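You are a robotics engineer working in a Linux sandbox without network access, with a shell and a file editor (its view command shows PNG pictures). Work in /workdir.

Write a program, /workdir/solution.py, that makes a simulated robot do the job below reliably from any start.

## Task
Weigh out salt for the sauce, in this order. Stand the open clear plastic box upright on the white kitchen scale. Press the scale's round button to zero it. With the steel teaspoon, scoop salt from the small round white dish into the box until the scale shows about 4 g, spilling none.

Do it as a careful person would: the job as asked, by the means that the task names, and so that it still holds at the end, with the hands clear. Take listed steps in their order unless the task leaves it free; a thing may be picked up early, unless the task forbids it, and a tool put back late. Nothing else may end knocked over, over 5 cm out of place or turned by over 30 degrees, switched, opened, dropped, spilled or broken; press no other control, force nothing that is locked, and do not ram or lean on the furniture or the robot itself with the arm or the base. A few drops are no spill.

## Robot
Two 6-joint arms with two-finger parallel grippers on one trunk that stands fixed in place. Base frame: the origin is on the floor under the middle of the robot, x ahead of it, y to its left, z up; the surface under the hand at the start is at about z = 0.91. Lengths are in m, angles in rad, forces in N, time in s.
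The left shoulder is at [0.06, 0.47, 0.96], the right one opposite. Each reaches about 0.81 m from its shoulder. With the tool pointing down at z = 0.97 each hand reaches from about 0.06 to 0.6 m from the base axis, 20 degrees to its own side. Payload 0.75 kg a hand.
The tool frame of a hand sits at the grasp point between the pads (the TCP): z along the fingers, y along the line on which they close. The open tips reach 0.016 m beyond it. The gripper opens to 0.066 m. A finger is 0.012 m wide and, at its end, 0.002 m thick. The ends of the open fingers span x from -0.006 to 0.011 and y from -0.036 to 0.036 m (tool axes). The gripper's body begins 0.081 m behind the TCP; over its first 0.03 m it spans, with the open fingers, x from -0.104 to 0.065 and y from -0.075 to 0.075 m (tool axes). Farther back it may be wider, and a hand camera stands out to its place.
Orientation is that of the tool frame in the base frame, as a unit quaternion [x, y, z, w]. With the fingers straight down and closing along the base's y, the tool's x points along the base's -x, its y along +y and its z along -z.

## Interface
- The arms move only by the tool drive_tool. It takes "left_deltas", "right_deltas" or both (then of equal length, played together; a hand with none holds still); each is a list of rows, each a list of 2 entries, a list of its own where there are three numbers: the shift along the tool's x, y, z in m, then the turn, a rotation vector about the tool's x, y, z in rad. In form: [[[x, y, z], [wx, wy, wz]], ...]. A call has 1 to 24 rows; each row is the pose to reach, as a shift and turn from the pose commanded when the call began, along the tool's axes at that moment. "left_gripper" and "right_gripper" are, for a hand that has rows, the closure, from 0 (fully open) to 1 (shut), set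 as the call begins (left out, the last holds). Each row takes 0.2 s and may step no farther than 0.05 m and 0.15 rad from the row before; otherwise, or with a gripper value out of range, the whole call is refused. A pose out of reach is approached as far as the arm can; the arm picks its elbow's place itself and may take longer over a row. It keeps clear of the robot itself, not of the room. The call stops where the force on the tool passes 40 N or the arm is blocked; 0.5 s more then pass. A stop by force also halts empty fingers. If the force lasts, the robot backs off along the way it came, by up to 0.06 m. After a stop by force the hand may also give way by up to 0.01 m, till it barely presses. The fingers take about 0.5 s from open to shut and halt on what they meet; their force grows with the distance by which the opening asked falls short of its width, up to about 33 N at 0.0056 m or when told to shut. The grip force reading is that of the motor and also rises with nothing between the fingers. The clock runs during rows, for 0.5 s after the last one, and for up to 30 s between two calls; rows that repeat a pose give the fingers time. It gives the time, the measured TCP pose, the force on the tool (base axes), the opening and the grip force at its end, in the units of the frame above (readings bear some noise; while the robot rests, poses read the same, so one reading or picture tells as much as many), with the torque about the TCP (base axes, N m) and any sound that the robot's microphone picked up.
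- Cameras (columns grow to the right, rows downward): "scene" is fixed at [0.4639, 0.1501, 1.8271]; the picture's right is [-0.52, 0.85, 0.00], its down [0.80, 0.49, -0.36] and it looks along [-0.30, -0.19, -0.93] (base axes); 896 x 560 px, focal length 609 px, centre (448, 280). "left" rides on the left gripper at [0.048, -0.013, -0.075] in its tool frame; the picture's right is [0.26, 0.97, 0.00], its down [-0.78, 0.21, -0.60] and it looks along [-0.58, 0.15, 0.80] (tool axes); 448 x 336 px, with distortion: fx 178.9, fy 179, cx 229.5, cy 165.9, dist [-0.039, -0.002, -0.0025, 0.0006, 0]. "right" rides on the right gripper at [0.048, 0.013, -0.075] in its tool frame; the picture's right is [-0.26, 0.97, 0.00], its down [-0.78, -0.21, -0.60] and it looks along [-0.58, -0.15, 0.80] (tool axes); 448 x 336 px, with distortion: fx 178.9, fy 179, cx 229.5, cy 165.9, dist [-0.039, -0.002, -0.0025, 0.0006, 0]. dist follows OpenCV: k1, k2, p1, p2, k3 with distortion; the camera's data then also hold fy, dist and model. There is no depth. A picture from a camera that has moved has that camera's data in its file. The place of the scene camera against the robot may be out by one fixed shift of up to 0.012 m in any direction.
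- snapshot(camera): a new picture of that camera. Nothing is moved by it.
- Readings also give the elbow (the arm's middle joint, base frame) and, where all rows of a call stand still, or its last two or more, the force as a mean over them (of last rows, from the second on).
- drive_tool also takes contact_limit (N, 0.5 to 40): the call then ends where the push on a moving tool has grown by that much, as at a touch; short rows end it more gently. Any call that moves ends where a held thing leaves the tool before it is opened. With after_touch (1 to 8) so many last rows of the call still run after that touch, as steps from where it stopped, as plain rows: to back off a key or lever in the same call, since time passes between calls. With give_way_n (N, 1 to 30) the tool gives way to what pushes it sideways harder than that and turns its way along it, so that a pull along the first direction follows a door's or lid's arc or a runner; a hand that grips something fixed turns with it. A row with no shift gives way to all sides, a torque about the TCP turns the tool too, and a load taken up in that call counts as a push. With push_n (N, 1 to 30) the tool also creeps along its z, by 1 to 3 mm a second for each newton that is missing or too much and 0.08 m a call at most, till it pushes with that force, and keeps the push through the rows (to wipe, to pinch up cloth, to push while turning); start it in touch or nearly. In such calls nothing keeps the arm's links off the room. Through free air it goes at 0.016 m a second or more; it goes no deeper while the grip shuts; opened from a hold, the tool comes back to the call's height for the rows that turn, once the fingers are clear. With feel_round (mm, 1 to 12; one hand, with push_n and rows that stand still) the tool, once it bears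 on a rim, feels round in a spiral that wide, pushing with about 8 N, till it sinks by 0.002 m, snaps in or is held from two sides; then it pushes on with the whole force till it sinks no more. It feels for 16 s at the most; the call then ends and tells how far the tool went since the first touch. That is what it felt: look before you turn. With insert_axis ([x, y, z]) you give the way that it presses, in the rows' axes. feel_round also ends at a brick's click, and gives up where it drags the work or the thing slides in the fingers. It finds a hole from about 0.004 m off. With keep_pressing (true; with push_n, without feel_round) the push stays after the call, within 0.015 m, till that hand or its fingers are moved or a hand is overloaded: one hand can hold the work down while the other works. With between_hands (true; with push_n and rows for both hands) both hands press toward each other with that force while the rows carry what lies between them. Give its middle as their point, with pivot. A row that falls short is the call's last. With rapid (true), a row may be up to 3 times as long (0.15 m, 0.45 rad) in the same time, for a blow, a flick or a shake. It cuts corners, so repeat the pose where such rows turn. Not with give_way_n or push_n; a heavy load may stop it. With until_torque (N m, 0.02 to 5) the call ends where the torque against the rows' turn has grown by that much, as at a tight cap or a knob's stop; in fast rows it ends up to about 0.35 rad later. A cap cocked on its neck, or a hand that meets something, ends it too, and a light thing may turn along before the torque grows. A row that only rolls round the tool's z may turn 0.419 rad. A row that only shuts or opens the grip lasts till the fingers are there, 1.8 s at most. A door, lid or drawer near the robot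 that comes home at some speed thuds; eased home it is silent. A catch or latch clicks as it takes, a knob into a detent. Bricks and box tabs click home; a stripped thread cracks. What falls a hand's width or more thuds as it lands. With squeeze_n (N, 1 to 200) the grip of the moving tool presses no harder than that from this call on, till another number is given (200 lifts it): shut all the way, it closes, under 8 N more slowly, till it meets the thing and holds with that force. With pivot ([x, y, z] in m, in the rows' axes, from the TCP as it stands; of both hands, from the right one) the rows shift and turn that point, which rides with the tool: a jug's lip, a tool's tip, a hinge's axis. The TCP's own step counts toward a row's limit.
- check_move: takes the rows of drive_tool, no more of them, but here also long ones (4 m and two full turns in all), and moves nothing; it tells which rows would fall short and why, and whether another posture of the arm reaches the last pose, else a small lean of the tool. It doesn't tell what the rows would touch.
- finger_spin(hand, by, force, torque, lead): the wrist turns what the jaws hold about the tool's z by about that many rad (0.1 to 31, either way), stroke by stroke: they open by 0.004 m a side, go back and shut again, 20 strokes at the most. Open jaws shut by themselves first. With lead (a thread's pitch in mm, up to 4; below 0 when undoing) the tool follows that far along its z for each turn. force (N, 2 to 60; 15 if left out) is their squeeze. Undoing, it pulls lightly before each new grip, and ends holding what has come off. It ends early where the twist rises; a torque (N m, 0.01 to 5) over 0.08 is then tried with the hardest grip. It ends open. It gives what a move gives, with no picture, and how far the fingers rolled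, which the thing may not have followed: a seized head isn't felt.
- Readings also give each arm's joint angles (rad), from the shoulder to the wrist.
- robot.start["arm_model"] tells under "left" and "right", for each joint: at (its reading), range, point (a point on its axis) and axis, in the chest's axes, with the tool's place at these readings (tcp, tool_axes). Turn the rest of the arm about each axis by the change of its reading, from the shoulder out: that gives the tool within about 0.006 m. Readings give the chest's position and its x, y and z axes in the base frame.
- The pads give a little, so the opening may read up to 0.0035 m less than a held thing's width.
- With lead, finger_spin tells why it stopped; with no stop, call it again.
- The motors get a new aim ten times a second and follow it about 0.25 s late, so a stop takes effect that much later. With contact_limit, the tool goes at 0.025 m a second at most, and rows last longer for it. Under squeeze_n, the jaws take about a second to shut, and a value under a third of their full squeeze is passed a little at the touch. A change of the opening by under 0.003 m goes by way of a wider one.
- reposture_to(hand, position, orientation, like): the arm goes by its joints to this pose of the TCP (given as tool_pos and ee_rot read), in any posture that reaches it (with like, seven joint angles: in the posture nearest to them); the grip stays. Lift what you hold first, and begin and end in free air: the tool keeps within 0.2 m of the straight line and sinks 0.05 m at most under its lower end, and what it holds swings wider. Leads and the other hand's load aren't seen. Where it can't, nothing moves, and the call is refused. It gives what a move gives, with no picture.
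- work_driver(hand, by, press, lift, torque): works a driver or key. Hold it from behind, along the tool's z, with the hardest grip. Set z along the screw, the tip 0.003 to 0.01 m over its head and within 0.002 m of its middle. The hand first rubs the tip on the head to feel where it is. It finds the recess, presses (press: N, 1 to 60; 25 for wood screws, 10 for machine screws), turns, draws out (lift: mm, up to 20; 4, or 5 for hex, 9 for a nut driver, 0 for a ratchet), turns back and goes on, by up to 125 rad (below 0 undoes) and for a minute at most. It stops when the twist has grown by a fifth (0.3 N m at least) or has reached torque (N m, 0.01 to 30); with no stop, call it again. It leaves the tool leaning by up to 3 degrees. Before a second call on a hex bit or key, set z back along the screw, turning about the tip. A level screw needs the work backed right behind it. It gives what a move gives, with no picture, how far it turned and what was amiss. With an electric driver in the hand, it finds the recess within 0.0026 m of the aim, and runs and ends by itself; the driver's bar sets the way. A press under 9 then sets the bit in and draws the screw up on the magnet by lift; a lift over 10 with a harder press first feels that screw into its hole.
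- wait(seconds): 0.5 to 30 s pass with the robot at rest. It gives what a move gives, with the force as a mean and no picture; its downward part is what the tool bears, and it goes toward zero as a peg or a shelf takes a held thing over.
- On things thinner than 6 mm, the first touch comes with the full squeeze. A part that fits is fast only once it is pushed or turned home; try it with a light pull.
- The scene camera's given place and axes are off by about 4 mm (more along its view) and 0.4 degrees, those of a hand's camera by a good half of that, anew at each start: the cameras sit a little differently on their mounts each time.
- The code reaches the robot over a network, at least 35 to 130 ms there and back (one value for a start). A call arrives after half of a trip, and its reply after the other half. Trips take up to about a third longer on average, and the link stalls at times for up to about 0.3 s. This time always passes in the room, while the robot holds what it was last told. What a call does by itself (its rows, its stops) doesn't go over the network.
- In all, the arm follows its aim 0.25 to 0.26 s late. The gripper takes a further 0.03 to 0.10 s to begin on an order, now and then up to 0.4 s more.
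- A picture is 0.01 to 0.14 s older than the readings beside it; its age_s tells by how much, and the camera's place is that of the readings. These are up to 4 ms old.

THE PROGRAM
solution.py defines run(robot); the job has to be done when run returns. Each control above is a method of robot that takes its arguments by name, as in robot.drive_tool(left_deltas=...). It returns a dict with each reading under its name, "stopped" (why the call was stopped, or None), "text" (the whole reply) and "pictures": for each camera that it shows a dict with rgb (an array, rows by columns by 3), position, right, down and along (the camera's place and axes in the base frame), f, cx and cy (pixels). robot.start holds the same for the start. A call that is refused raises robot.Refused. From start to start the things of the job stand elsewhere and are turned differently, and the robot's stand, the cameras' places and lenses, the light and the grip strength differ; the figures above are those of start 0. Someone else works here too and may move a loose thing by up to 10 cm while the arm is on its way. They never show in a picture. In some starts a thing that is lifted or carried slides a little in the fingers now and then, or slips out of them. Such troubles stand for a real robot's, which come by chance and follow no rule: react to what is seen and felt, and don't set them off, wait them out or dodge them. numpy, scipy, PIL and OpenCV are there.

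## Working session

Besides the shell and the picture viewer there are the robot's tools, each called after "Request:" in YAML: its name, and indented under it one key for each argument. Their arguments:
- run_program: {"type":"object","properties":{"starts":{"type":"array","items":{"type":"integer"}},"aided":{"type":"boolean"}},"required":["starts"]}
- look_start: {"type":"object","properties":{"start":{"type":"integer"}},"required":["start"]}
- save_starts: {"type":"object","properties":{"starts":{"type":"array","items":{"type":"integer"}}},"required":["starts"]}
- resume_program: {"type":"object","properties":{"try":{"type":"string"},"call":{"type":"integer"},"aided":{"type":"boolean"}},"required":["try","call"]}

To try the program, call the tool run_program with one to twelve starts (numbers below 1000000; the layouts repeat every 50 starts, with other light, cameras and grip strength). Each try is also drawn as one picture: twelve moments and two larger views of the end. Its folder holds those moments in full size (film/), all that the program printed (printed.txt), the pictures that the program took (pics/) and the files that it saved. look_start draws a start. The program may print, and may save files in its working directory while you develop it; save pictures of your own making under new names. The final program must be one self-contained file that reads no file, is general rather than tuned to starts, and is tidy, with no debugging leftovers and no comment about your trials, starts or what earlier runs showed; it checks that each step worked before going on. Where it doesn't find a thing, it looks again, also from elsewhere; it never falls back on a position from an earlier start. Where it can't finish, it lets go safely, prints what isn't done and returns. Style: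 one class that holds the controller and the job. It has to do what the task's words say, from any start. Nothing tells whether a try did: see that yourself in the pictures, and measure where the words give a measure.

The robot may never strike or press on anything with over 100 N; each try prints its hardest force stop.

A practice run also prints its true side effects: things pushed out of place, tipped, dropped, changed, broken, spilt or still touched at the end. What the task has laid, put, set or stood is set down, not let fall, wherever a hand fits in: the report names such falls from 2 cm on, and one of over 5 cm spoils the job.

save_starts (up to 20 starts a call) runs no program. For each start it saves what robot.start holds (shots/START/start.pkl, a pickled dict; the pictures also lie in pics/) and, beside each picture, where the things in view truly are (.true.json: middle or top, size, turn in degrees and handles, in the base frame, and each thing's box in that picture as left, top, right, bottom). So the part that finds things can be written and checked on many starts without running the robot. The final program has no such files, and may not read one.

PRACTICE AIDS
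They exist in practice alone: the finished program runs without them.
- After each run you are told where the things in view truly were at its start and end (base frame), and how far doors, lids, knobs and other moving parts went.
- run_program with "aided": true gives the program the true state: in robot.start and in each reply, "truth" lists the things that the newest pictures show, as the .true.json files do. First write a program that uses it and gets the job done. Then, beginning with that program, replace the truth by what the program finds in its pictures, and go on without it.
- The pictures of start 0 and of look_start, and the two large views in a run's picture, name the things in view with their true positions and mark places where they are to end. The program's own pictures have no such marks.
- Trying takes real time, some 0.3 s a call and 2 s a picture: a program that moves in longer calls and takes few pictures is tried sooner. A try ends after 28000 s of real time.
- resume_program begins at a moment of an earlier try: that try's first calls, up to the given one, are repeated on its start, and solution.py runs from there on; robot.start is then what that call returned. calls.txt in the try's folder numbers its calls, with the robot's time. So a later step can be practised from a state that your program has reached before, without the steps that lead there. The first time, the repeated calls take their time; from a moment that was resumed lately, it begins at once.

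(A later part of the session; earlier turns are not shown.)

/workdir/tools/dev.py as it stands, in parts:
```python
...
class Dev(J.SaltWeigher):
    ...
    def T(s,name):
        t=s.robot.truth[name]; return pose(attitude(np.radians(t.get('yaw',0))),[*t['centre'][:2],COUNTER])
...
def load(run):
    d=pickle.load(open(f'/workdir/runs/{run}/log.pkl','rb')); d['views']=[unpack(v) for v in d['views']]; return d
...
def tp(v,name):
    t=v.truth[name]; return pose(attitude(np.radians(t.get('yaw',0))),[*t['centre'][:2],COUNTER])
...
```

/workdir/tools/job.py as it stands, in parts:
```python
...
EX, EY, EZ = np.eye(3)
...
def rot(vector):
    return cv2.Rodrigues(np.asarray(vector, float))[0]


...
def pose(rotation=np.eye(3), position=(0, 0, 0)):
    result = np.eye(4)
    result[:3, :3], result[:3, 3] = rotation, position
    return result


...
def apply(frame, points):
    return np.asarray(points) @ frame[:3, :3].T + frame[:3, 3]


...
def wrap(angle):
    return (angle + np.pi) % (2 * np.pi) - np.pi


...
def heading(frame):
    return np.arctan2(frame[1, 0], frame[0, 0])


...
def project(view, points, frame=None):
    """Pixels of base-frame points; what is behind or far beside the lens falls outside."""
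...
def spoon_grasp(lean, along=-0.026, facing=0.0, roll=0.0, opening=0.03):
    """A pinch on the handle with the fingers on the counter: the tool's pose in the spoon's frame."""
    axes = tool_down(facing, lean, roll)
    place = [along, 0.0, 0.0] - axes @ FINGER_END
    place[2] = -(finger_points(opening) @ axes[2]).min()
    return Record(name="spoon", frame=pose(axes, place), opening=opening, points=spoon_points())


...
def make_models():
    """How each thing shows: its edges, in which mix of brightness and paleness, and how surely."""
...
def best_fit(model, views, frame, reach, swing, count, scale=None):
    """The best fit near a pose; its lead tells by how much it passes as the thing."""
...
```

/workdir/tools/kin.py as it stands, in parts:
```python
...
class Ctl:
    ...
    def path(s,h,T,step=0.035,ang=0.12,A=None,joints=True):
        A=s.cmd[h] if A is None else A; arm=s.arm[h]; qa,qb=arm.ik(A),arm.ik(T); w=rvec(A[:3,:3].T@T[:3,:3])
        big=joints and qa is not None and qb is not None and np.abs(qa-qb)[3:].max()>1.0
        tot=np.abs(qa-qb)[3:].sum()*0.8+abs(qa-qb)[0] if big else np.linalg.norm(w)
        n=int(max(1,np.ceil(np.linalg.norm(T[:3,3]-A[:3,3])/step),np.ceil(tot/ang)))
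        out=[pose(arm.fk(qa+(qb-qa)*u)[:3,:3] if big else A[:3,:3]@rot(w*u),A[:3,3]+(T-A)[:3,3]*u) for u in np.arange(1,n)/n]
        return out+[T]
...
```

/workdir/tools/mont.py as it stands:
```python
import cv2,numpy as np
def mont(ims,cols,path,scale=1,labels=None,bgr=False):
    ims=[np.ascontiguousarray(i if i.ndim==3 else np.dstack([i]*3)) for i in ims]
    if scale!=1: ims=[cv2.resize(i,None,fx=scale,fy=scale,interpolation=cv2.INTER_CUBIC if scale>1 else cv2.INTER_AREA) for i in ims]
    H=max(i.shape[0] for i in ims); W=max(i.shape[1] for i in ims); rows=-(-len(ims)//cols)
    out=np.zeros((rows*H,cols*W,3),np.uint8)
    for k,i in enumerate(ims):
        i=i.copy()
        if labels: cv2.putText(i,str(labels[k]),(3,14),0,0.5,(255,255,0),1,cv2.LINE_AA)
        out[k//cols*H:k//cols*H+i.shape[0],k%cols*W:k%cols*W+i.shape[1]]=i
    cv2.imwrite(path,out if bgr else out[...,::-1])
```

```bash
cd /workdir && cat > tools/t14.py <<'E'
import sys; sys.path.insert(0,'/workdir/tools')
from dev import *
np.set_printoptions(linewidth=200,precision=1,suppress=True)
for run in sys.argv[1:]:
    V=load(run)['views']; S=best_fit(make_models()['scale'],V[:13],tp(V[12],'kitchen scale')@pose(rot(EZ*np.pi/2)),.02,.1,1).frame; off=S[:3,3]-tp(V[12],'kitchen scale')[:3,3]
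    print(run,off*1000); last=None
    for k,v in enumerate(V):
        t=v.truth.get('teaspoon')
        if not t or t==last or not .001<v.gaps['left']<.01: continue
        last=t; T=v.tools['left']; best=None
        for lean in (40,45,49):
            F=T@inv(spoon_grasp(np.radians(lean)).frame); c=apply(inv(F),np.array(t['centre'])+off)-[0,0,.007]; tl=np.degrees(np.arccos(F[2,2]))
            print('  ' if lean!=40 else '%3d %-9s g%.1f tilt %3d'%(k,v.tag,v.gaps['left']*1000,t['tilt']),'| %d: c'%lean,c*1000,'tilt %.0f dyaw %.0f'%(tl,np.degrees(wrap(np.radians(t['yaw'])-heading(F)))),end='')
        print()
E
python3 tools/t14.py 013_start6 013_start0 | head -24;  python3 tools/t14.py 013_start1 | head -6
```

```text
013_start6 [ 1.3 -1.2  0. ]
 46 scoop     g6.7 tilt  23 | 40: c [-4.   3.1 -6.5] tilt 10 dyaw -1   | 45: c [-3.8  3.1 -4.1] tilt 15 dyaw -1   | 49: c [-3.7  3.1 -2.3] tilt 19 dyaw -0
 47 scoop     g6.7 tilt  36 | 40: c [-4.  3. -7.] tilt 23 dyaw -0   | 45: c [-3.7  3.  -4.7] tilt 28 dyaw -0   | 49: c [-3.7  3.  -2.9] tilt 32 dyaw -0
 49 scoop     g6.7 tilt  36 | 40: c [-4.  3. -7.] tilt 23 dyaw -0   | 45: c [-3.7  3.  -4.7] tilt 28 dyaw -0   | 49: c [-3.7  3.  -2.9] tilt 32 dyaw -0
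 50 pour      g6.7 tilt   1 | 40: c [-4.6  1.6 -2.1] tilt 5 dyaw -0   | 45: c [-4.8  1.6  0.1] tilt 1 dyaw -0   | 49: c [-5.1  1.6  1.9] tilt 4 dyaw -0
 51 add_salt  g6.7 tilt   2 | 40: c [-5.1  1.2 -1.3] tilt 5 dyaw 0   | 45: c [-5.4  1.2  0.9] tilt 0 dyaw 0   | 49: c [-5.7  1.2  2.6] tilt 4 dyaw -0
 52 add_salt  g6.7 tilt   2 | 40: c [-4.8  1.2 -1.6] tilt 5 dyaw 0   | 45: c [-5.1  1.2  0.7] tilt 0 dyaw 0   | 49: c [-5.3  1.2  2.4] tilt 4 dyaw -0
013_start0 [4.6 0.4 0. ]
 46 scoop     g6.4 tilt  14 | 40: c [-1.9 -1.4 -2. ] tilt 9 dyaw 0   | 45: c [-2.1 -1.4  0.4] tilt 14 dyaw 0   | 49: c [-2.4 -1.4  2.4] tilt 18 dyaw 0
 47 scoop     g6.4 tilt  28 | 40: c [-1.4 -1.3 -2.9] tilt 23 dyaw -0   | 45: c [-1.5 -1.3 -0.4] tilt 28 dyaw -0   | 49: c [-1.7 -1.3  1.6] tilt 32 dyaw -1
 48 scoop     g6.4 tilt  28 | 40: c [-1.8 -1.3 -2. ] tilt 23 dyaw -0   | 45: c [-1.9 -1.3  0.5] tilt 28 dyaw -0   | 49: c [-2.2 -1.3  2.5] tilt 32 dyaw -1
 50 pour      g6.4 tilt   0 | 40: c [-1.8 -0.8 -2. ] tilt 5 dyaw 0   | 45: c [-2.  -0.8  0.5] tilt 0 dyaw 0   | 49: c [-2.3 -0.8  2.4] tilt 4 dyaw 0
 51 add_salt  g6.4 tilt   1 | 40: c [-1.9 -0.9 -2. ] tilt 5 dyaw -0   | 45: c [-2.1 -0.9  0.5] tilt 0 dyaw -1   | 49: c [-2.4 -0.9  2.5] tilt 4 dyaw -1
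 52 add_salt  g6.4 tilt   1 | 40: c [-1.4 -1.3 -1.8] tilt 5 dyaw -0   | 45: c [-1.6 -1.3  0.7] tilt 0 dyaw -1   | 49: c [-1.9 -1.3  2.7] tilt 4 dyaw -1
 53 scoop     g6.4 tilt  14 | 40: c [-1.8 -0.8 -2.5] tilt 9 dyaw -0   | 45: c [-1.9 -0.8 -0. ] tilt 14 dyaw -0   | 49: c [-2.2 -0.8  1.9] tilt 18 dyaw -0
 54 scoop     g6.4 tilt  27 | 40: c [-1.6 -1.2 -2.1] tilt 23 dyaw -0   | 45: c [-1.8 -1.2  0.4] tilt 28 dyaw -0   | 49: c [-2.1 -1.2  2.4] tilt 32 dyaw -0
 56 scoop     g6.4 tilt  27 | 40: c [-1.6 -1.2 -2.1] tilt 23 dyaw -0   | 45: c [-1.8 -1.2  0.4] tilt 28 dyaw -0   | 49: c [-2.1 -1.2  2.4] tilt 32 dyaw -0
 57 pour      g6.4 tilt   0 | 40: c [-1.2 -0.6 -3. ] tilt 5 dyaw -1   | 45: c [-1.3 -0.6 -0.4] tilt 0 dyaw -1   | 49: c [-1.6 -0.6  1.6] tilt 4 dyaw -1
 58 pour      g6.4 tilt  42 | 40: c [-1.6 -1.6 -3.6] tilt 39 dyaw -3   | 45: c [-1.7 -1.6 -1.1] tilt 43 dyaw -0   | 49: c [-1.9 -1.6  0.9] tilt 46 dyaw 2
 59 pour      g6.4 tilt  46 | 40: c [-1.8 -0.8 -4.4] tilt 43 dyaw -3   | 45: c [-1.8 -0.8 -1.9] tilt 47 dyaw 0   | 49: c [-1.9 -0.8  0.1] tilt 50 dyaw 3
 60 pour      g6.4 tilt  49 | 40: c [-2.  -0.5 -3.4] tilt 47 dyaw -4   | 45: c [-2.  -0.5 -1. ] tilt 50 dyaw -0   | 49: c [-2.2 -0.5  1. ] tilt 53 dyaw 3
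 61 pour      g6.4 tilt  53 | 40: c [-1.9 -1.  -4. ] tilt 50 dyaw -4   | 45: c [-1.9 -1.  -1.5] tilt 53 dyaw -0   | 49: c [-2.  -1.   0.4] tilt 56 dyaw 3
 62 pour      g6.4 tilt  55 | 40: c [-1.3 -0.5 -3.4] tilt 53 dyaw -5   | 45: c [-1.4 -0.5 -0.9] tilt 56 dyaw -0   | 49: c [-1.6 -0.5  1.1] tilt 58 dyaw 3
 63 pour      g6.4 tilt  59 | 40: c [-1.6 -0.  -3.6] tilt 56 dyaw -5   | 45: c [-1.7 -0.  -1.1] tilt 59 dyaw -0   | 49: c [-1.9 -0.   0.9] tilt 62 dyaw 4
013_start1 [-1.9  0.2  0. ]
 46 scoop     g6.7 tilt  21 | 40: c [ 0.5 -1.2 -2.9] tilt 9 dyaw -3   | 45: c [ 0.3 -1.2 -0.2] tilt 14 dyaw -3   | 49: c [ 0.1 -1.2  1.9] tilt 18 dyaw -3
 47 scoop     g6.7 tilt  32 | 40: c [ 0.3 -1.5 -2. ] tilt 23 dyaw -3   | 45: c [ 0.1 -1.5  0.7] tilt 28 dyaw -3   | 49: c [-0.2 -1.5  2.8] tilt 32 dyaw -3
 50 pour      g1.6 tilt  86 | 40: c [ 0.  -3.1 -3.3] tilt 5 dyaw -9   | 45: c [-0.1 -3.1 -0.7] tilt 0 dyaw -9   | 49: c [-0.3 -3.1  1.4] tilt 4 dyaw -9
 51 add_salt  g1.6 tilt  86 | 40: c [-0.8 -3.2 -6.3] tilt 5 dyaw -9   | 45: c [-0.6 -3.2 -3.7] tilt 0 dyaw -9   | 49: c [-0.6 -3.2 -1.7] tilt 4 dyaw -9
 52 add_salt  g1.6 tilt  86 | 40: c [-0.5 -3.5 -5.6] tilt 5 dyaw -9   | 45: c [-0.4 -3.5 -2.9] tilt 0 dyaw -9   | 49: c [-0.5 -3.5 -0.9] tilt 4 dyaw -9
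```

```bash
cd /workdir && cat > tools/t15.py <<'E'
import sys; sys.path.insert(0,'/workdir/tools')
from dev import *
from mont import *
ims=[];lab=[]
for run,ks in (('013_start0',[50,51,52,58,67]),('013_start6',[50,51,52]),('013_start1',[51,52,58]),('013_start3',[49])):
    V=load(run)['views']
    for k in ks:
        v=V[k]; im=(255*(v.rgb/255)**0.8).astype(np.uint8); t=v.truth['teaspoon']
        if v.camera=='scene':
            c=project(v,apply(v.tools['left']@inv(spoon_grasp(np.radians(45)).frame),[.03,0,0])).astype(int); im=cv2.resize(im[c[1]-56:c[1]+56,c[0]-75:c[0]+75],(448,336),interpolation=cv2.INTER_CUBIC)
        ims.append(im); lab.append(f"{run[9:]}:{k} {v.camera} {v.tag}")
mont(ims,4,'/workdir/tmp/a.png',1,labels=lab)
E
python3 tools/t15.py
```

```text
(no output)
```

View /workdir/tmp/a.png

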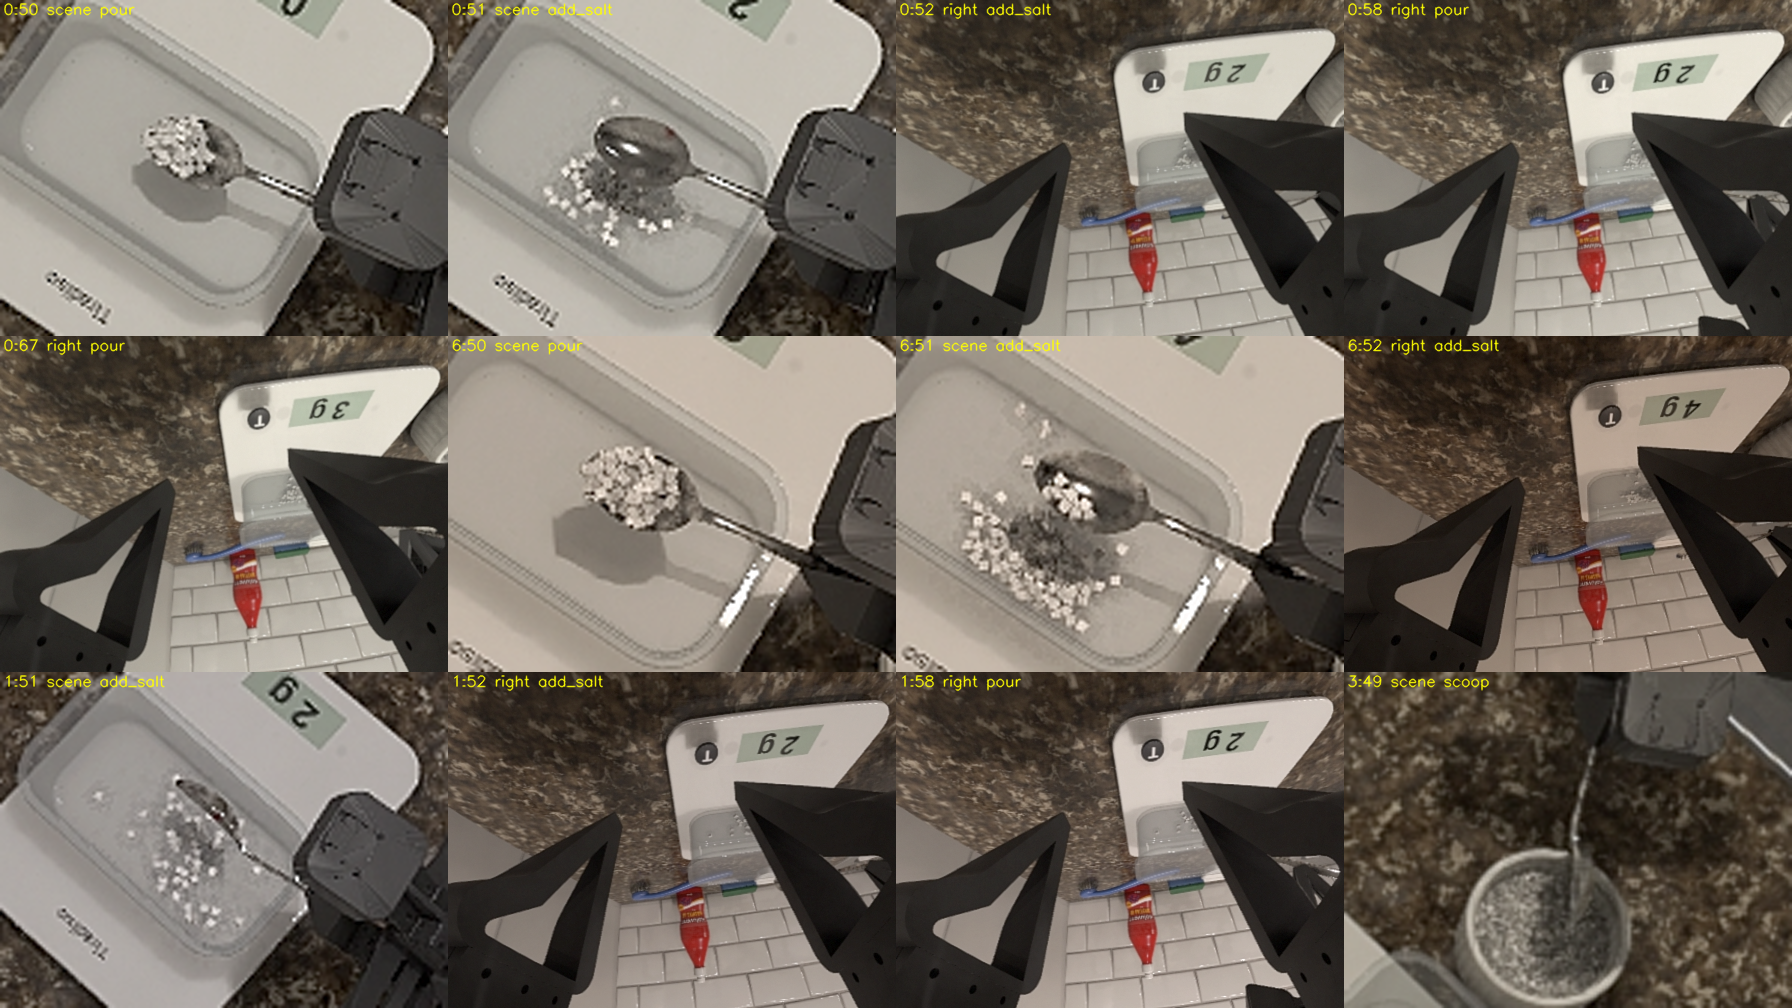

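```bash
cd /workdir && ls && wc -l src/*.py && cat src/p0_head.py src/p1_geom.py src/p2_cam.py src/p3_misc.py
```

```text
pics
runs
shots
solution.py
src
start0
tmp
tools
   90 src/p0_head.py
  124 src/p1_geom.py
  117 src/p2_cam.py
  125 src/p3_misc.py
  177 src/p4_find.py
  347 src/p5_ctl.py
  155 src/p6_plan.py
  263 src/p7_job.py
 1398 total
"""Weigh about 4 g of salt into the clear box on the kitchen scale.

The arms' readings are several degrees off, so every hand picture is matched
against the scene picture on the counter's speckled top, and the joint offsets
and camera mounts are fitted to these matches. All poses below are true poses
in the base frame, as 4 x 4 matrices.
"""
from itertools import product
from types import SimpleNamespace as Record

import cv2
import numpy as np
from numpy.linalg import inv, norm
from scipy.optimize import least_squares, minimize
from scipy.spatial.transform import Rotation

HANDS = ("left", "right")
OTHER = {"left": "right", "right": "left"}
JOINTS = [0, 1, 3, 4, 5, 6]            # the readings that belong to real joints
EX, EY, EZ = np.eye(3)
COUNTER = 0.91
WORK_MIDDLE = np.c_[np.eye(4)[:, :3], [0.47, 0.0, COUNTER, 1.0]]
WORK_REACH, MAP_STEP = np.array([0.27, 0.42]), 0.002

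# How far each joint stays behind its aim when it rises (row 0) or falls (row 1).
FRICTION_LAG = np.radians([[-0.2, -0.6, -0.3, -0.1, -0.15, -0.3],
                           [0.0, 1.2, 0.45, 0.3, 0.35, 0.05]])
# Expected size of the errors: joint offsets, camera mount, arm's foot; scene camera.
ARM_SPREAD = np.r_[[0.03, 0.03, 0.03, 0.05, 0.05, 0.05], [0.002] * 3, [0.003] * 3,
                   [0.001] * 3, [0.001] * 3]
SCENE_SPREAD = np.r_[[0.008] * 3, [0.006] * 3]
KEPT_FIRST, KEPT_LAST = 6, 10          # pictures whose matches stay in the fit

ROW_TIME = 0.2
FULL_OPENING, BOX_OPENING = 0.066, 0.030
SAFE_HEIGHT = COUNTER + 0.11           # above everything that belongs to the job
CARRY_HEIGHT = 0.108                   # of the spoon's tip over the counter
TARGET_GRAMS = 4
# The left hand's poses for the survey (x, y, z, yaw, lean, roll); the right one mirrors them.
SURVEY_POSES = [(0.33, 0.24, 1.10, 0.0, -0.25, 0.0), (0.36, 0.10, 1.09, -0.9, 0.1, 0.2),
                (0.44, 0.14, 1.09, -2.0, 0.0, 0.3), (0.47, 0.26, 1.09, -0.3, 0.2, -0.2),
                (0.45, 0.24, 1.08, 1.2, -0.1, -0.3), (0.36, 0.22, 1.08, -2.9, -0.2, 0.0)]
# The right hand's poses for reading the display (yaw, lean, x, y, z), in the scale's frame.
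DISPLAY_POSES = [(0.15, 0.4, -0.100, -0.085, 0.090), (0.0, 0.4, -0.120, -0.090, 0.120),
                 (1.3, 0.45, -0.090, -0.075, 0.122)]

# The things: rounded rectangles in their own frames, whose origin lies under their middle.
SHAPES = {
    "scale": Record(half_x=0.110, half_y=0.085, corner=0.015, height=0.018),
    "box": Record(half_x=0.080, half_y=0.0445, corner=0.021, height=0.061, wall=0.008),
    "dish": Record(half_x=0.0445, half_y=0.0445, corner=0.0445, height=0.046, wall=0.0055),
    "spoon": Record(half_x=0.070, half_y=0.014, corner=0.014, height=0.014),
}
PAN = np.array([0.018, 0.0, 0.018])    # on the scale, whose x points away from the display
BUTTON = np.array([-0.086, -0.055, 0.021])
DISPLAY = np.array([-0.086, 0.0, 0.018])
# The spoon's x points to its bowl. The handle: x, half width, height.
HANDLE = np.array([[-0.070, 0.002, 0.002], [-0.066, 0.0044, 0.0018], [-0.055, 0.0047, 0.0018],
                   [-0.040, 0.0044, 0.0033], [-0.020, 0.0036, 0.0068], [0.0, 0.0027, 0.0105],
                   [0.015, 0.0022, 0.0127], [0.024, 0.0026, 0.0112]])
BOWL_MIDDLE = np.array([0.0475, 0.0, 0.0098])
BOWL_SIZE = np.array([0.0225, 0.0145, 0.0095])
SPOON_TIP = BOWL_MIDDLE + EX * BOWL_SIZE
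SALT_LEVEL = 0.028
# A stroke through the salt: the tip's way past the dish's middle, its height over the salt,
# the share of the stroke's depth by which it sinks, and the spoon's pitch in degrees.
STROKE = np.array([[-0.002, 0.004, 0.0, 40], [0.007, 0.0, 0.7, 40], [0.016, 0.0, 1.0, 38],
                   [0.025, 0.0, 1.0, 32], [0.029, 0.0, 0.66, 25], [0.030, 0.003, 0.0, 14],
                   [0.026, 0.029, 0.0, 0]])
FLAT_MOVES = np.diag([0.001, 0.001, 0, 0, 0, 0.015])[[0, 1, 5]]
FINGER_END = np.array([0.005, 0.0, 0.015])      # in the tool's frame: the middle of the end
FINGER_HEEL = np.array([0.011, 0.0, 0.015])     # and its corner on the camera's side

# The display's characters as strokes; a point is a column and a row, in base 36.
GLYPHS = {
    "0": "40 61 73 86 87 7a 6c 4d 2c 1a 07 06 13 21 40",
    "1": "13 50 5d/1d 8d",
    "2": "03 11 40 71 83 76 29 0d 8d",
    "3": "03 11 40 71 83 75 46 36/46 77 89 7c 4d 1c 0a",
    "4": "7d 70 60 09 0a 9a",
    "5": "80 10 16 35 55 76 89 7c 4d 1c 0a",
    "6": "82 71 40 11 05 09 1c 4d 7c 89 76 45 16 08",
    "7": "00 80 55 39 3d",
    "8": "46 15 03 11 40 71 83 75 46 17 09 1c 4d 7c 89 77 46",
    "9": "0b 1c 4d 7c 88 84 71 40 11 04 17 48 77 85",
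    "-": "59 89",
    "g": "83 8e 7h 4i 1h/86 64 33 15 08 1b 3d 6c 8a",
}


# ---------------------------------------------------------------- geometry

def rot(vector):
    return cv2.Rodrigues(np.asarray(vector, float))[0]


def rotvec(matrix):
    return Rotation.from_matrix(matrix).as_rotvec()


def pose(rotation=np.eye(3), position=(0, 0, 0)):
    result = np.eye(4)
    result[:3, :3], result[:3, 3] = rotation, position
    return result


def small_pose(six):
    return pose(rot(six[3:]), six[:3])


def moved(frame, shift):
    return pose(frame[:3, :3], frame[:3, 3] + shift)


def apply(frame, points):
    return np.asarray(points) @ frame[:3, :3].T + frame[:3, 3]


def unit(vector):
    return np.asarray(vector) / norm(vector, axis=-1, keepdims=True)


def wrap(angle):
    return (angle + np.pi) % (2 * np.pi) - np.pi


def nearest_rotation(matrix):
    u, _, v = np.linalg.svd(matrix)
    return u @ v


def angle_about(axis, first, second):
    """The turn about the axis that brings the first vector over the second."""
    across = first @ second - (axis @ first) * (axis @ second)
    return np.arctan2(axis @ np.cross(first, second), across)


def attitude(yaw, pitch=0.0, roll=0.0):
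    """Axes whose x heads along yaw, dips by pitch and is rolled about itself."""
    return rot(EZ * yaw) @ rot(EY * pitch) @ rot(EX * roll)


def tool_down(yaw, lean=0.0, roll=0.0):
    """Tool axes: fingers down and leaning toward yaw, the way the hand camera looks."""
    return rot(EZ * yaw) @ rot(EX * roll) @ rot(-EY * lean) @ np.diag([-1.0, 1.0, -1.0])


def heading(frame):
    return np.arctan2(frame[1, 0], frame[0, 0])


def gap_between(first, second):
    """Distance and angle between two poses."""
    return norm(first[:3, 3] - second[:3, 3]), norm(rotvec(first[:3, :3].T @ second[:3, :3]))


def blend(first, second, share):
    turn = rotvec(first[:3, :3].T @ second[:3, :3])
    return pose(first[:3, :3] @ rot(turn * share), first[:3, 3] + (second - first)[:3, 3] * share)


def forward(arm, joints):
    """The tool's pose by the maker's model."""
    frame = np.eye(4)
    for axis, point, angle in zip(arm.axis, arm.point, joints - arm.at):
        turn = rot(axis * angle)
        frame = frame @ pose(turn, point - turn @ point)
    return frame @ arm.home


def inverse(arm, frame):
    """The joints for a pose by the maker's model (elbow up), or None beyond reach."""
    shoulder, elbow, wrist = arm.point[[1, 2, 4]]
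    upper, fore, axis = elbow - shoulder, wrist - elbow, arm.axis
    reach = apply(frame @ inv(arm.home), wrist) - shoulder
    bend = (reach @ reach - upper @ upper - fore @ fore) / (2 * norm(upper) * norm(fore))
    if abs(bend) > 1:
        return None
    a = angle_about(axis[0], upper + fore, reach)
    c = np.arccos(bend) - angle_about(axis[2], upper, fore)
    b = angle_about(axis[1], upper + rot(axis[2] * c) @ fore, rot(-axis[0] * a) @ reach)
    rest = (rot(axis[0] * a) @ rot(axis[1] * b) @ rot(axis[2] * c)).T @ frame[:3, :3]
    fingers = arm.home[:3, 2]
    e = np.arccos(np.clip(unit(fore) @ rest[:, 2], -1, 1)) - angle_about(axis[4], fore, fingers)
    d = angle_about(axis[3], rot(axis[4] * e) @ fingers, rest[:, 2])
    f = angle_about(axis[5], arm.home[:3, 0], (rot(axis[3] * d) @ rot(axis[4] * e)).T @ rest[:, 0])
    return wrap(arm.at + [a, b, c, d, e, f])


def true_tool(arm, joints, errors=None):
    errors = arm.errors if errors is None else errors
    return small_pose(errors[12:]) @ forward(arm, joints + errors[:6])


def true_camera(arm, joints, errors=None):
    errors = arm.errors if errors is None else errors
    return true_tool(arm, joints, errors) @ small_pose(errors[6:12]) @ arm.mount


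def joints_for(arm, frame, margin=0.05):
    """The readings at which the tool truly has this pose, or None if too near a limit."""
    joints = inverse(arm, inv(small_pose(arm.errors[12:])) @ frame)
    if joints is None:
        return None
    joints = joints - arm.errors[:6]
    return joints if joint_room(arm, joints) >= margin else None


def joint_room(arm, joints):
    """The angle to the nearest joint limit, the stretched elbow or the straight wrist."""
    return min((joints - arm.range[:, 0]).min(), (arm.range[:, 1] - joints).min(),
               joints[2] - 0.3, joints[4] - 0.2)


# ----------------------------------------------------------------- cameras

def make_view(picture):
    axes = nearest_rotation(np.c_[picture["right"], picture["down"], picture["along"]])
    lens = np.array([[picture["f"], 0, picture["cx"] - 0.5],
                     [0, picture.get("fy", picture["f"]), picture["cy"] - 0.5], [0, 0, 1.0]])
    given = pose(axes, picture["position"])
    rgb = np.asarray(picture["rgb"], np.float32)
    return Record(rgb=rgb, given=given, frame=given, lens=lens, free=np.ones(rgb.shape[:2], np.float32),
                  dist=np.array(picture.get("dist", np.zeros(5)), float))


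def project(view, points, frame=None):
    """Pixels of base-frame points; what is behind or far beside the lens falls outside."""
    frame = view.frame if frame is None else frame
    local = (np.asarray(points) - frame[:3, 3]) @ frame[:3, :3]
    depth = np.maximum(local[..., 2], 1e-4)
    x, y = local[..., 0] / depth, local[..., 1] / depth
    outside = (x * x + y * y > 4.5) | (depth < 0.005)
    r2 = np.minimum(x * x + y * y, 4.5)
    k1, k2, p1, p2, k3 = view.dist
    radial = 1 + r2 * (k1 + r2 * (k2 + r2 * k3))
    bent = np.stack([x * radial + 2 * p1 * x * y + p2 * (r2 + 2 * x * x),
                     y * radial + 2 * p2 * x * y + p1 * (r2 + 2 * y * y)], -1)
    return np.where(outside[..., None], -1e3, bent * view.lens[[0, 1], [0, 1]] + view.lens[:2, 2])


def lens_rays(view, pixels):
    flat = cv2.undistortPointsIter(np.asarray(pixels, float).reshape(-1, 1, 2), view.lens, view.dist,
                                   None, None, (cv2.TERM_CRITERIA_COUNT, 20, 0)).reshape(-1, 2)
    return np.c_[flat, np.ones(len(flat))]


def on_plane(frame, rays, height):
    rays = rays @ frame[:3, :3].T
    return frame[:3, 3] + rays * ((height - frame[2, 3]) / rays[:, 2:])


def grid(frame, half_x, half_y, step):
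    """Points that cover the frame's x-y plane, rows along its x."""
    x, y = (step * np.arange(-round(half / step), round(half / step) + 1) for half in (half_x, half_y))
    return apply(frame, np.stack(np.broadcast_arrays(x[:, None], y[None, :], 0.0), -1))


def sample(view, points, image=None):
    """The picture's values at base-frame points, and whether each is in free sight."""
    pixels = project(view, points).astype(np.float32)
    flat = pixels.reshape(-1, pixels.shape[-2], 2)
    image = view.rgb if image is None else image
    values = cv2.remap(image, flat, None, cv2.INTER_LINEAR, borderMode=cv2.BORDER_REPLICATE)
    seen = cv2.remap(view.free, flat, None, cv2.INTER_LINEAR) > 0.99
    return values.reshape(pixels.shape[:-1] + image.shape[2:]), seen.reshape(pixels.shape[:-1])


def smooth(image, sigma, seen=None):
    if seen is None:
        return cv2.GaussianBlur(image, (0, 0), sigma)
    weight = seen.astype(np.float32)
    return smooth(image * weight, sigma) / (smooth(weight, sigma) + 1e-4)


def speckle(rgb, seen):
    """The fine texture, freed of light and shade, and its strength."""
    grey = np.log(rgb.mean(2) + 8)
    fine = smooth(grey, 1.0, seen) - smooth(grey, 4.0, seen)
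    strength = np.sqrt(smooth(fine * fine, 7.0, seen))
    return (fine / (strength + 0.03) * seen).astype(np.float32), strength * seen


def match_counter(view, scene, search):
    """Pixels of a hand picture and the counter's points that the scene picture has for them."""
    step, half = 0.00125, 12
    height = view.frame[2, 3] - COUNTER
    span = min(2.0 * height + 0.03, 0.36)
    border = span + search * step
    points = grid(pose(position=[*view.frame[:2, 3], COUNTER]), border, border, step)
    rgb, seen = sample(view, points)
    seen &= norm(points[..., :2] - view.frame[:2, 3], axis=-1) < span
    near, strength = speckle(rgb, seen)
    far, _ = speckle(*sample(scene, points))
    whole = cv2.erode(seen.astype(np.uint8), np.ones((2 * half + 1,) * 2)) > 0
    reach = half + search
    pairs = []
    for i in range(reach, len(points) - reach, half):
        for j in range(reach, len(points) - reach, half):
            if not whole[i, j] or strength[i, j] < 0.03:
                continue
            score = cv2.matchTemplate(far[i - reach:i + reach + 1, j - reach:j + reach + 1],
                                      near[i - half:i + half + 1, j - half:j + half + 1],
                                      cv2.TM_CCOEFF_NORMED)
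            a, b = np.unravel_index(score.argmax(), score.shape)
            if score[a, b] > 0.5 and 0 < a < 2 * search and 0 < b < 2 * search:
                shift = [a - search + summit(score[a - 1:a + 2, b]),
                         b - search + summit(score[a, b - 1:b + 2]), 0]
                pairs.append([points[i, j], points[i, j] + step * np.array(shift)])
    if len(pairs) < 15:
        return None
    pairs = np.array(pairs)
    _, agree = cv2.findHomography(pairs[:, 0, :2] / step, pairs[:, 1, :2] / step, cv2.RANSAC,
                                  2.0 if search > 10 else 0.9, maxIters=4000)
    pairs = pairs[agree.ravel() > 0]
    return (project(view, pairs[:, 0]), pairs[:, 1]) if len(pairs) >= 15 else None


def summit(three):
    """Where a parabola through three samples peaks, from the middle one."""
    return 0.5 * (three[0] - three[2]) / (three[0] - 2 * three[1] + three[2] - 1e-9)


def fit_camera(view, pixels, points, spread):
    """The camera's pose that fits the matches, held near its present one."""
    def misfit(six):
        errors = project(view, points, view.frame @ small_pose(six * spread)) - pixels
        return np.r_[errors.ravel() / 0.5, six]
    return view.frame @ small_pose(least_squares(misfit, np.zeros(6), loss="soft_l1").x * spread)


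# ------------------------------------------------------------------ shapes

def eased(distance, angle, speed, spin):
    """Shares of a move, one for each row, slow at both ends."""
    count = int(max(distance / speed, angle / spin) / ROW_TIME) + 1
    shares = np.arange(1, count + 1) / count
    return shares - 0.5 * np.sin(2 * np.pi * shares) / (2 * np.pi)


def best_of(plans, complaint):
    """The plan that is worth most, without the worth that leads it."""
    if not plans:
        raise RuntimeError(complaint)
    return max(plans, key=lambda plan: plan[0])[1:]


def outline_distance(points, shape):
    """Signed distance, seen from above, from a rounded rectangle (negative inside)."""
    beyond = np.abs(points[..., :2]) - (np.array([shape.half_x, shape.half_y]) - shape.corner)
    return norm(np.maximum(beyond, 0), axis=-1) + np.minimum(beyond.max(-1), 0) - shape.corner


def block(near, far, spacing=0.015):
    """Points in a tapered block between two cuts, each (z, x from, x to, y from, y to)."""
    cuts = np.linspace(near, far, int(abs(near[0] - far[0]) / spacing) + 2)
    return np.array([[x, y, z] for z, x0, x1, y0, y1 in cuts
                     for x in np.linspace(x0, x1, int((x1 - x0) / spacing) + 2)
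                     for y in np.linspace(y0, y1, int((y1 - y0) / spacing) + 2)])


FINGER = np.vstack([block((0.015, -0.001, 0.011, 0.0, 0.003), (-0.035, -0.025, 0.024, 0.004, 0.027)),
                    block((-0.035, -0.025, 0.024, 0.004, 0.027), (-0.072, -0.042, 0.028, 0.007, 0.032))])
HAND_BODY = np.vstack([block((z0, *sides), (z1, *sides), 0.025) for z0, z1, *sides in [
    (-0.075, -0.12, -0.04, 0.028, -0.08, 0.08), (-0.08, -0.105, 0.035, 0.066, -0.028, 0.028),
    (-0.09, -0.15, -0.12, -0.05, -0.025, 0.025), (-0.12, -0.23, -0.04, 0.03, -0.04, 0.04)]])


def finger_points(opening):
    one = FINGER + EY * opening / 2
    return np.vstack([one, one * [1, -1, 1]])


def spoon_outline(on_handle, on_bowl):
    """Points round the spoon's edge, in the frame of the spoon lying on the counter."""
    x = np.linspace(HANDLE[0, 0], HANDLE[-1, 0], on_handle)
    side = np.c_[x, np.interp(x, HANDLE[:, 0], HANDLE[:, 1]), np.interp(x, HANDLE[:, 0], HANDLE[:, 2])]
    turn = np.linspace(2.75, -2.75, on_bowl)
    rim = BOWL_MIDDLE + np.c_[np.cos(turn), np.sin(turn), 0 * turn] * BOWL_SIZE
    return np.vstack([side, rim, side[::-1] * [1, -1, 1]])


def spoon_points():
    """The spoon's edge and the underside of its bowl."""
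    edge = spoon_outline(12, 24)
    rim = edge[12:36] - BOWL_MIDDLE
    return np.vstack([edge] + [BOWL_MIDDLE + rim * share - EZ * BOWL_SIZE * (1 - share ** 2)
                               for share in (0.0, 0.4, 0.7)])


def box_points():
    shape = SHAPES["box"]
    return np.vstack([rounded_outline(shape.half_x - inset, shape.half_y - inset, 0.015, height, 0.02)
                      for inset, height in ((0.0, shape.height), (0.009, 0.0))])


def spoon_grasp(lean, along=-0.026, facing=0.0, roll=0.0, opening=0.03):
    """A pinch on the handle with the fingers on the counter: the tool's pose in the spoon's frame."""
    axes = tool_down(facing, lean, roll)
    place = [along, 0.0, 0.0] - axes @ FINGER_END
    place[2] = -(finger_points(opening) @ axes[2]).min()
    return Record(name="spoon", frame=pose(axes, place), opening=opening, points=spoon_points())


def tipped(vessel, x, z, pitch, roll=0.0):
    """The spoon's pose with its tip at x and z of the vessel's frame; angles in degrees."""
    axes = attitude(0.0, np.radians(pitch), np.radians(roll))
    return vessel @ pose(axes, [x, 0.0, z] - axes @ SPOON_TIP)


def stroke_poses(dish, depth, steepest):
    """The spoon's poses for one scoop; a flatter spoon enters farther ahead, to clear the rim."""
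    keys = [[x + 0.0006 * max(pitch - steepest, 0), SALT_LEVEL + above - share * depth, min(pitch, steepest)]
            for x, above, share, pitch in STROKE]
    between = [key for pair in zip(keys, keys[1:]) for key in np.linspace(*pair, 3, endpoint=False)]
    return [tipped(dish, *key) for key in between + keys[-1:]]


def tipping_poses(vessel, x, start, low, pitch, side):
    """The spoon's poses from level to emptied, its tip sinking from one height to the other."""
    rolls = [0, 0, 15, 30, 36, 41, 45, 49, 53, 57, 62, 68, 78]
    shares = [0.0, 0.4, 0.7] + [1.0] * (len(rolls) - 3)
    return [tipped(vessel, x, start + share * (low - start), share * pitch, side * roll)
            for share, roll in zip(shares, rolls)]


def arm_spheres(arm, joints, opening):
    """Middles and radii of spheres that cover the arm."""
    frame, knots = np.eye(4), []
    for axis, point, angle in zip(arm.axis, arm.point, joints + arm.errors[:6] - arm.at):
        knots.append(apply(frame, point))
        turn = rot(axis * angle)
        frame = frame @ pose(turn, point - turn @ point)
    tool = frame @ arm.home
    links = [np.linspace(knots[1], knots[2], 12), np.linspace(knots[2], knots[4], 12)]
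    parts = [(np.vstack(links), 0.055), (apply(tool, HAND_BODY), 0.018),
             (apply(tool, finger_points(opening)), 0.007)]
    return np.vstack([np.c_[middles, np.full(len(middles), radius)] for middles, radius in parts])


def hide_spheres(view, spheres):
    depths = (spheres[:, :3] - view.frame[:3, 3]) @ view.frame[:3, 2]
    for pixel, radius, depth in zip(project(view, spheres[:, :3]), spheres[:, 3], depths):
        if pixel[0] > -500:
            cv2.circle(view.free, pixel.astype(int), int(radius * view.lens[0, 0] / depth) + 1, 0, -1)


def hide_own_fingers(view, tool, opening):
    for finger in np.split(finger_points(opening), 2):
        pixels = project(view, apply(tool, finger))
        hull = cv2.convexHull(pixels[pixels[:, 0] > -500].astype(np.int32))
        cv2.fillConvexPoly(view.free, hull, 0)
        cv2.polylines(view.free, [hull], True, 0, 7)
    view.free[int(0.9 * len(view.free)):] = 0
```

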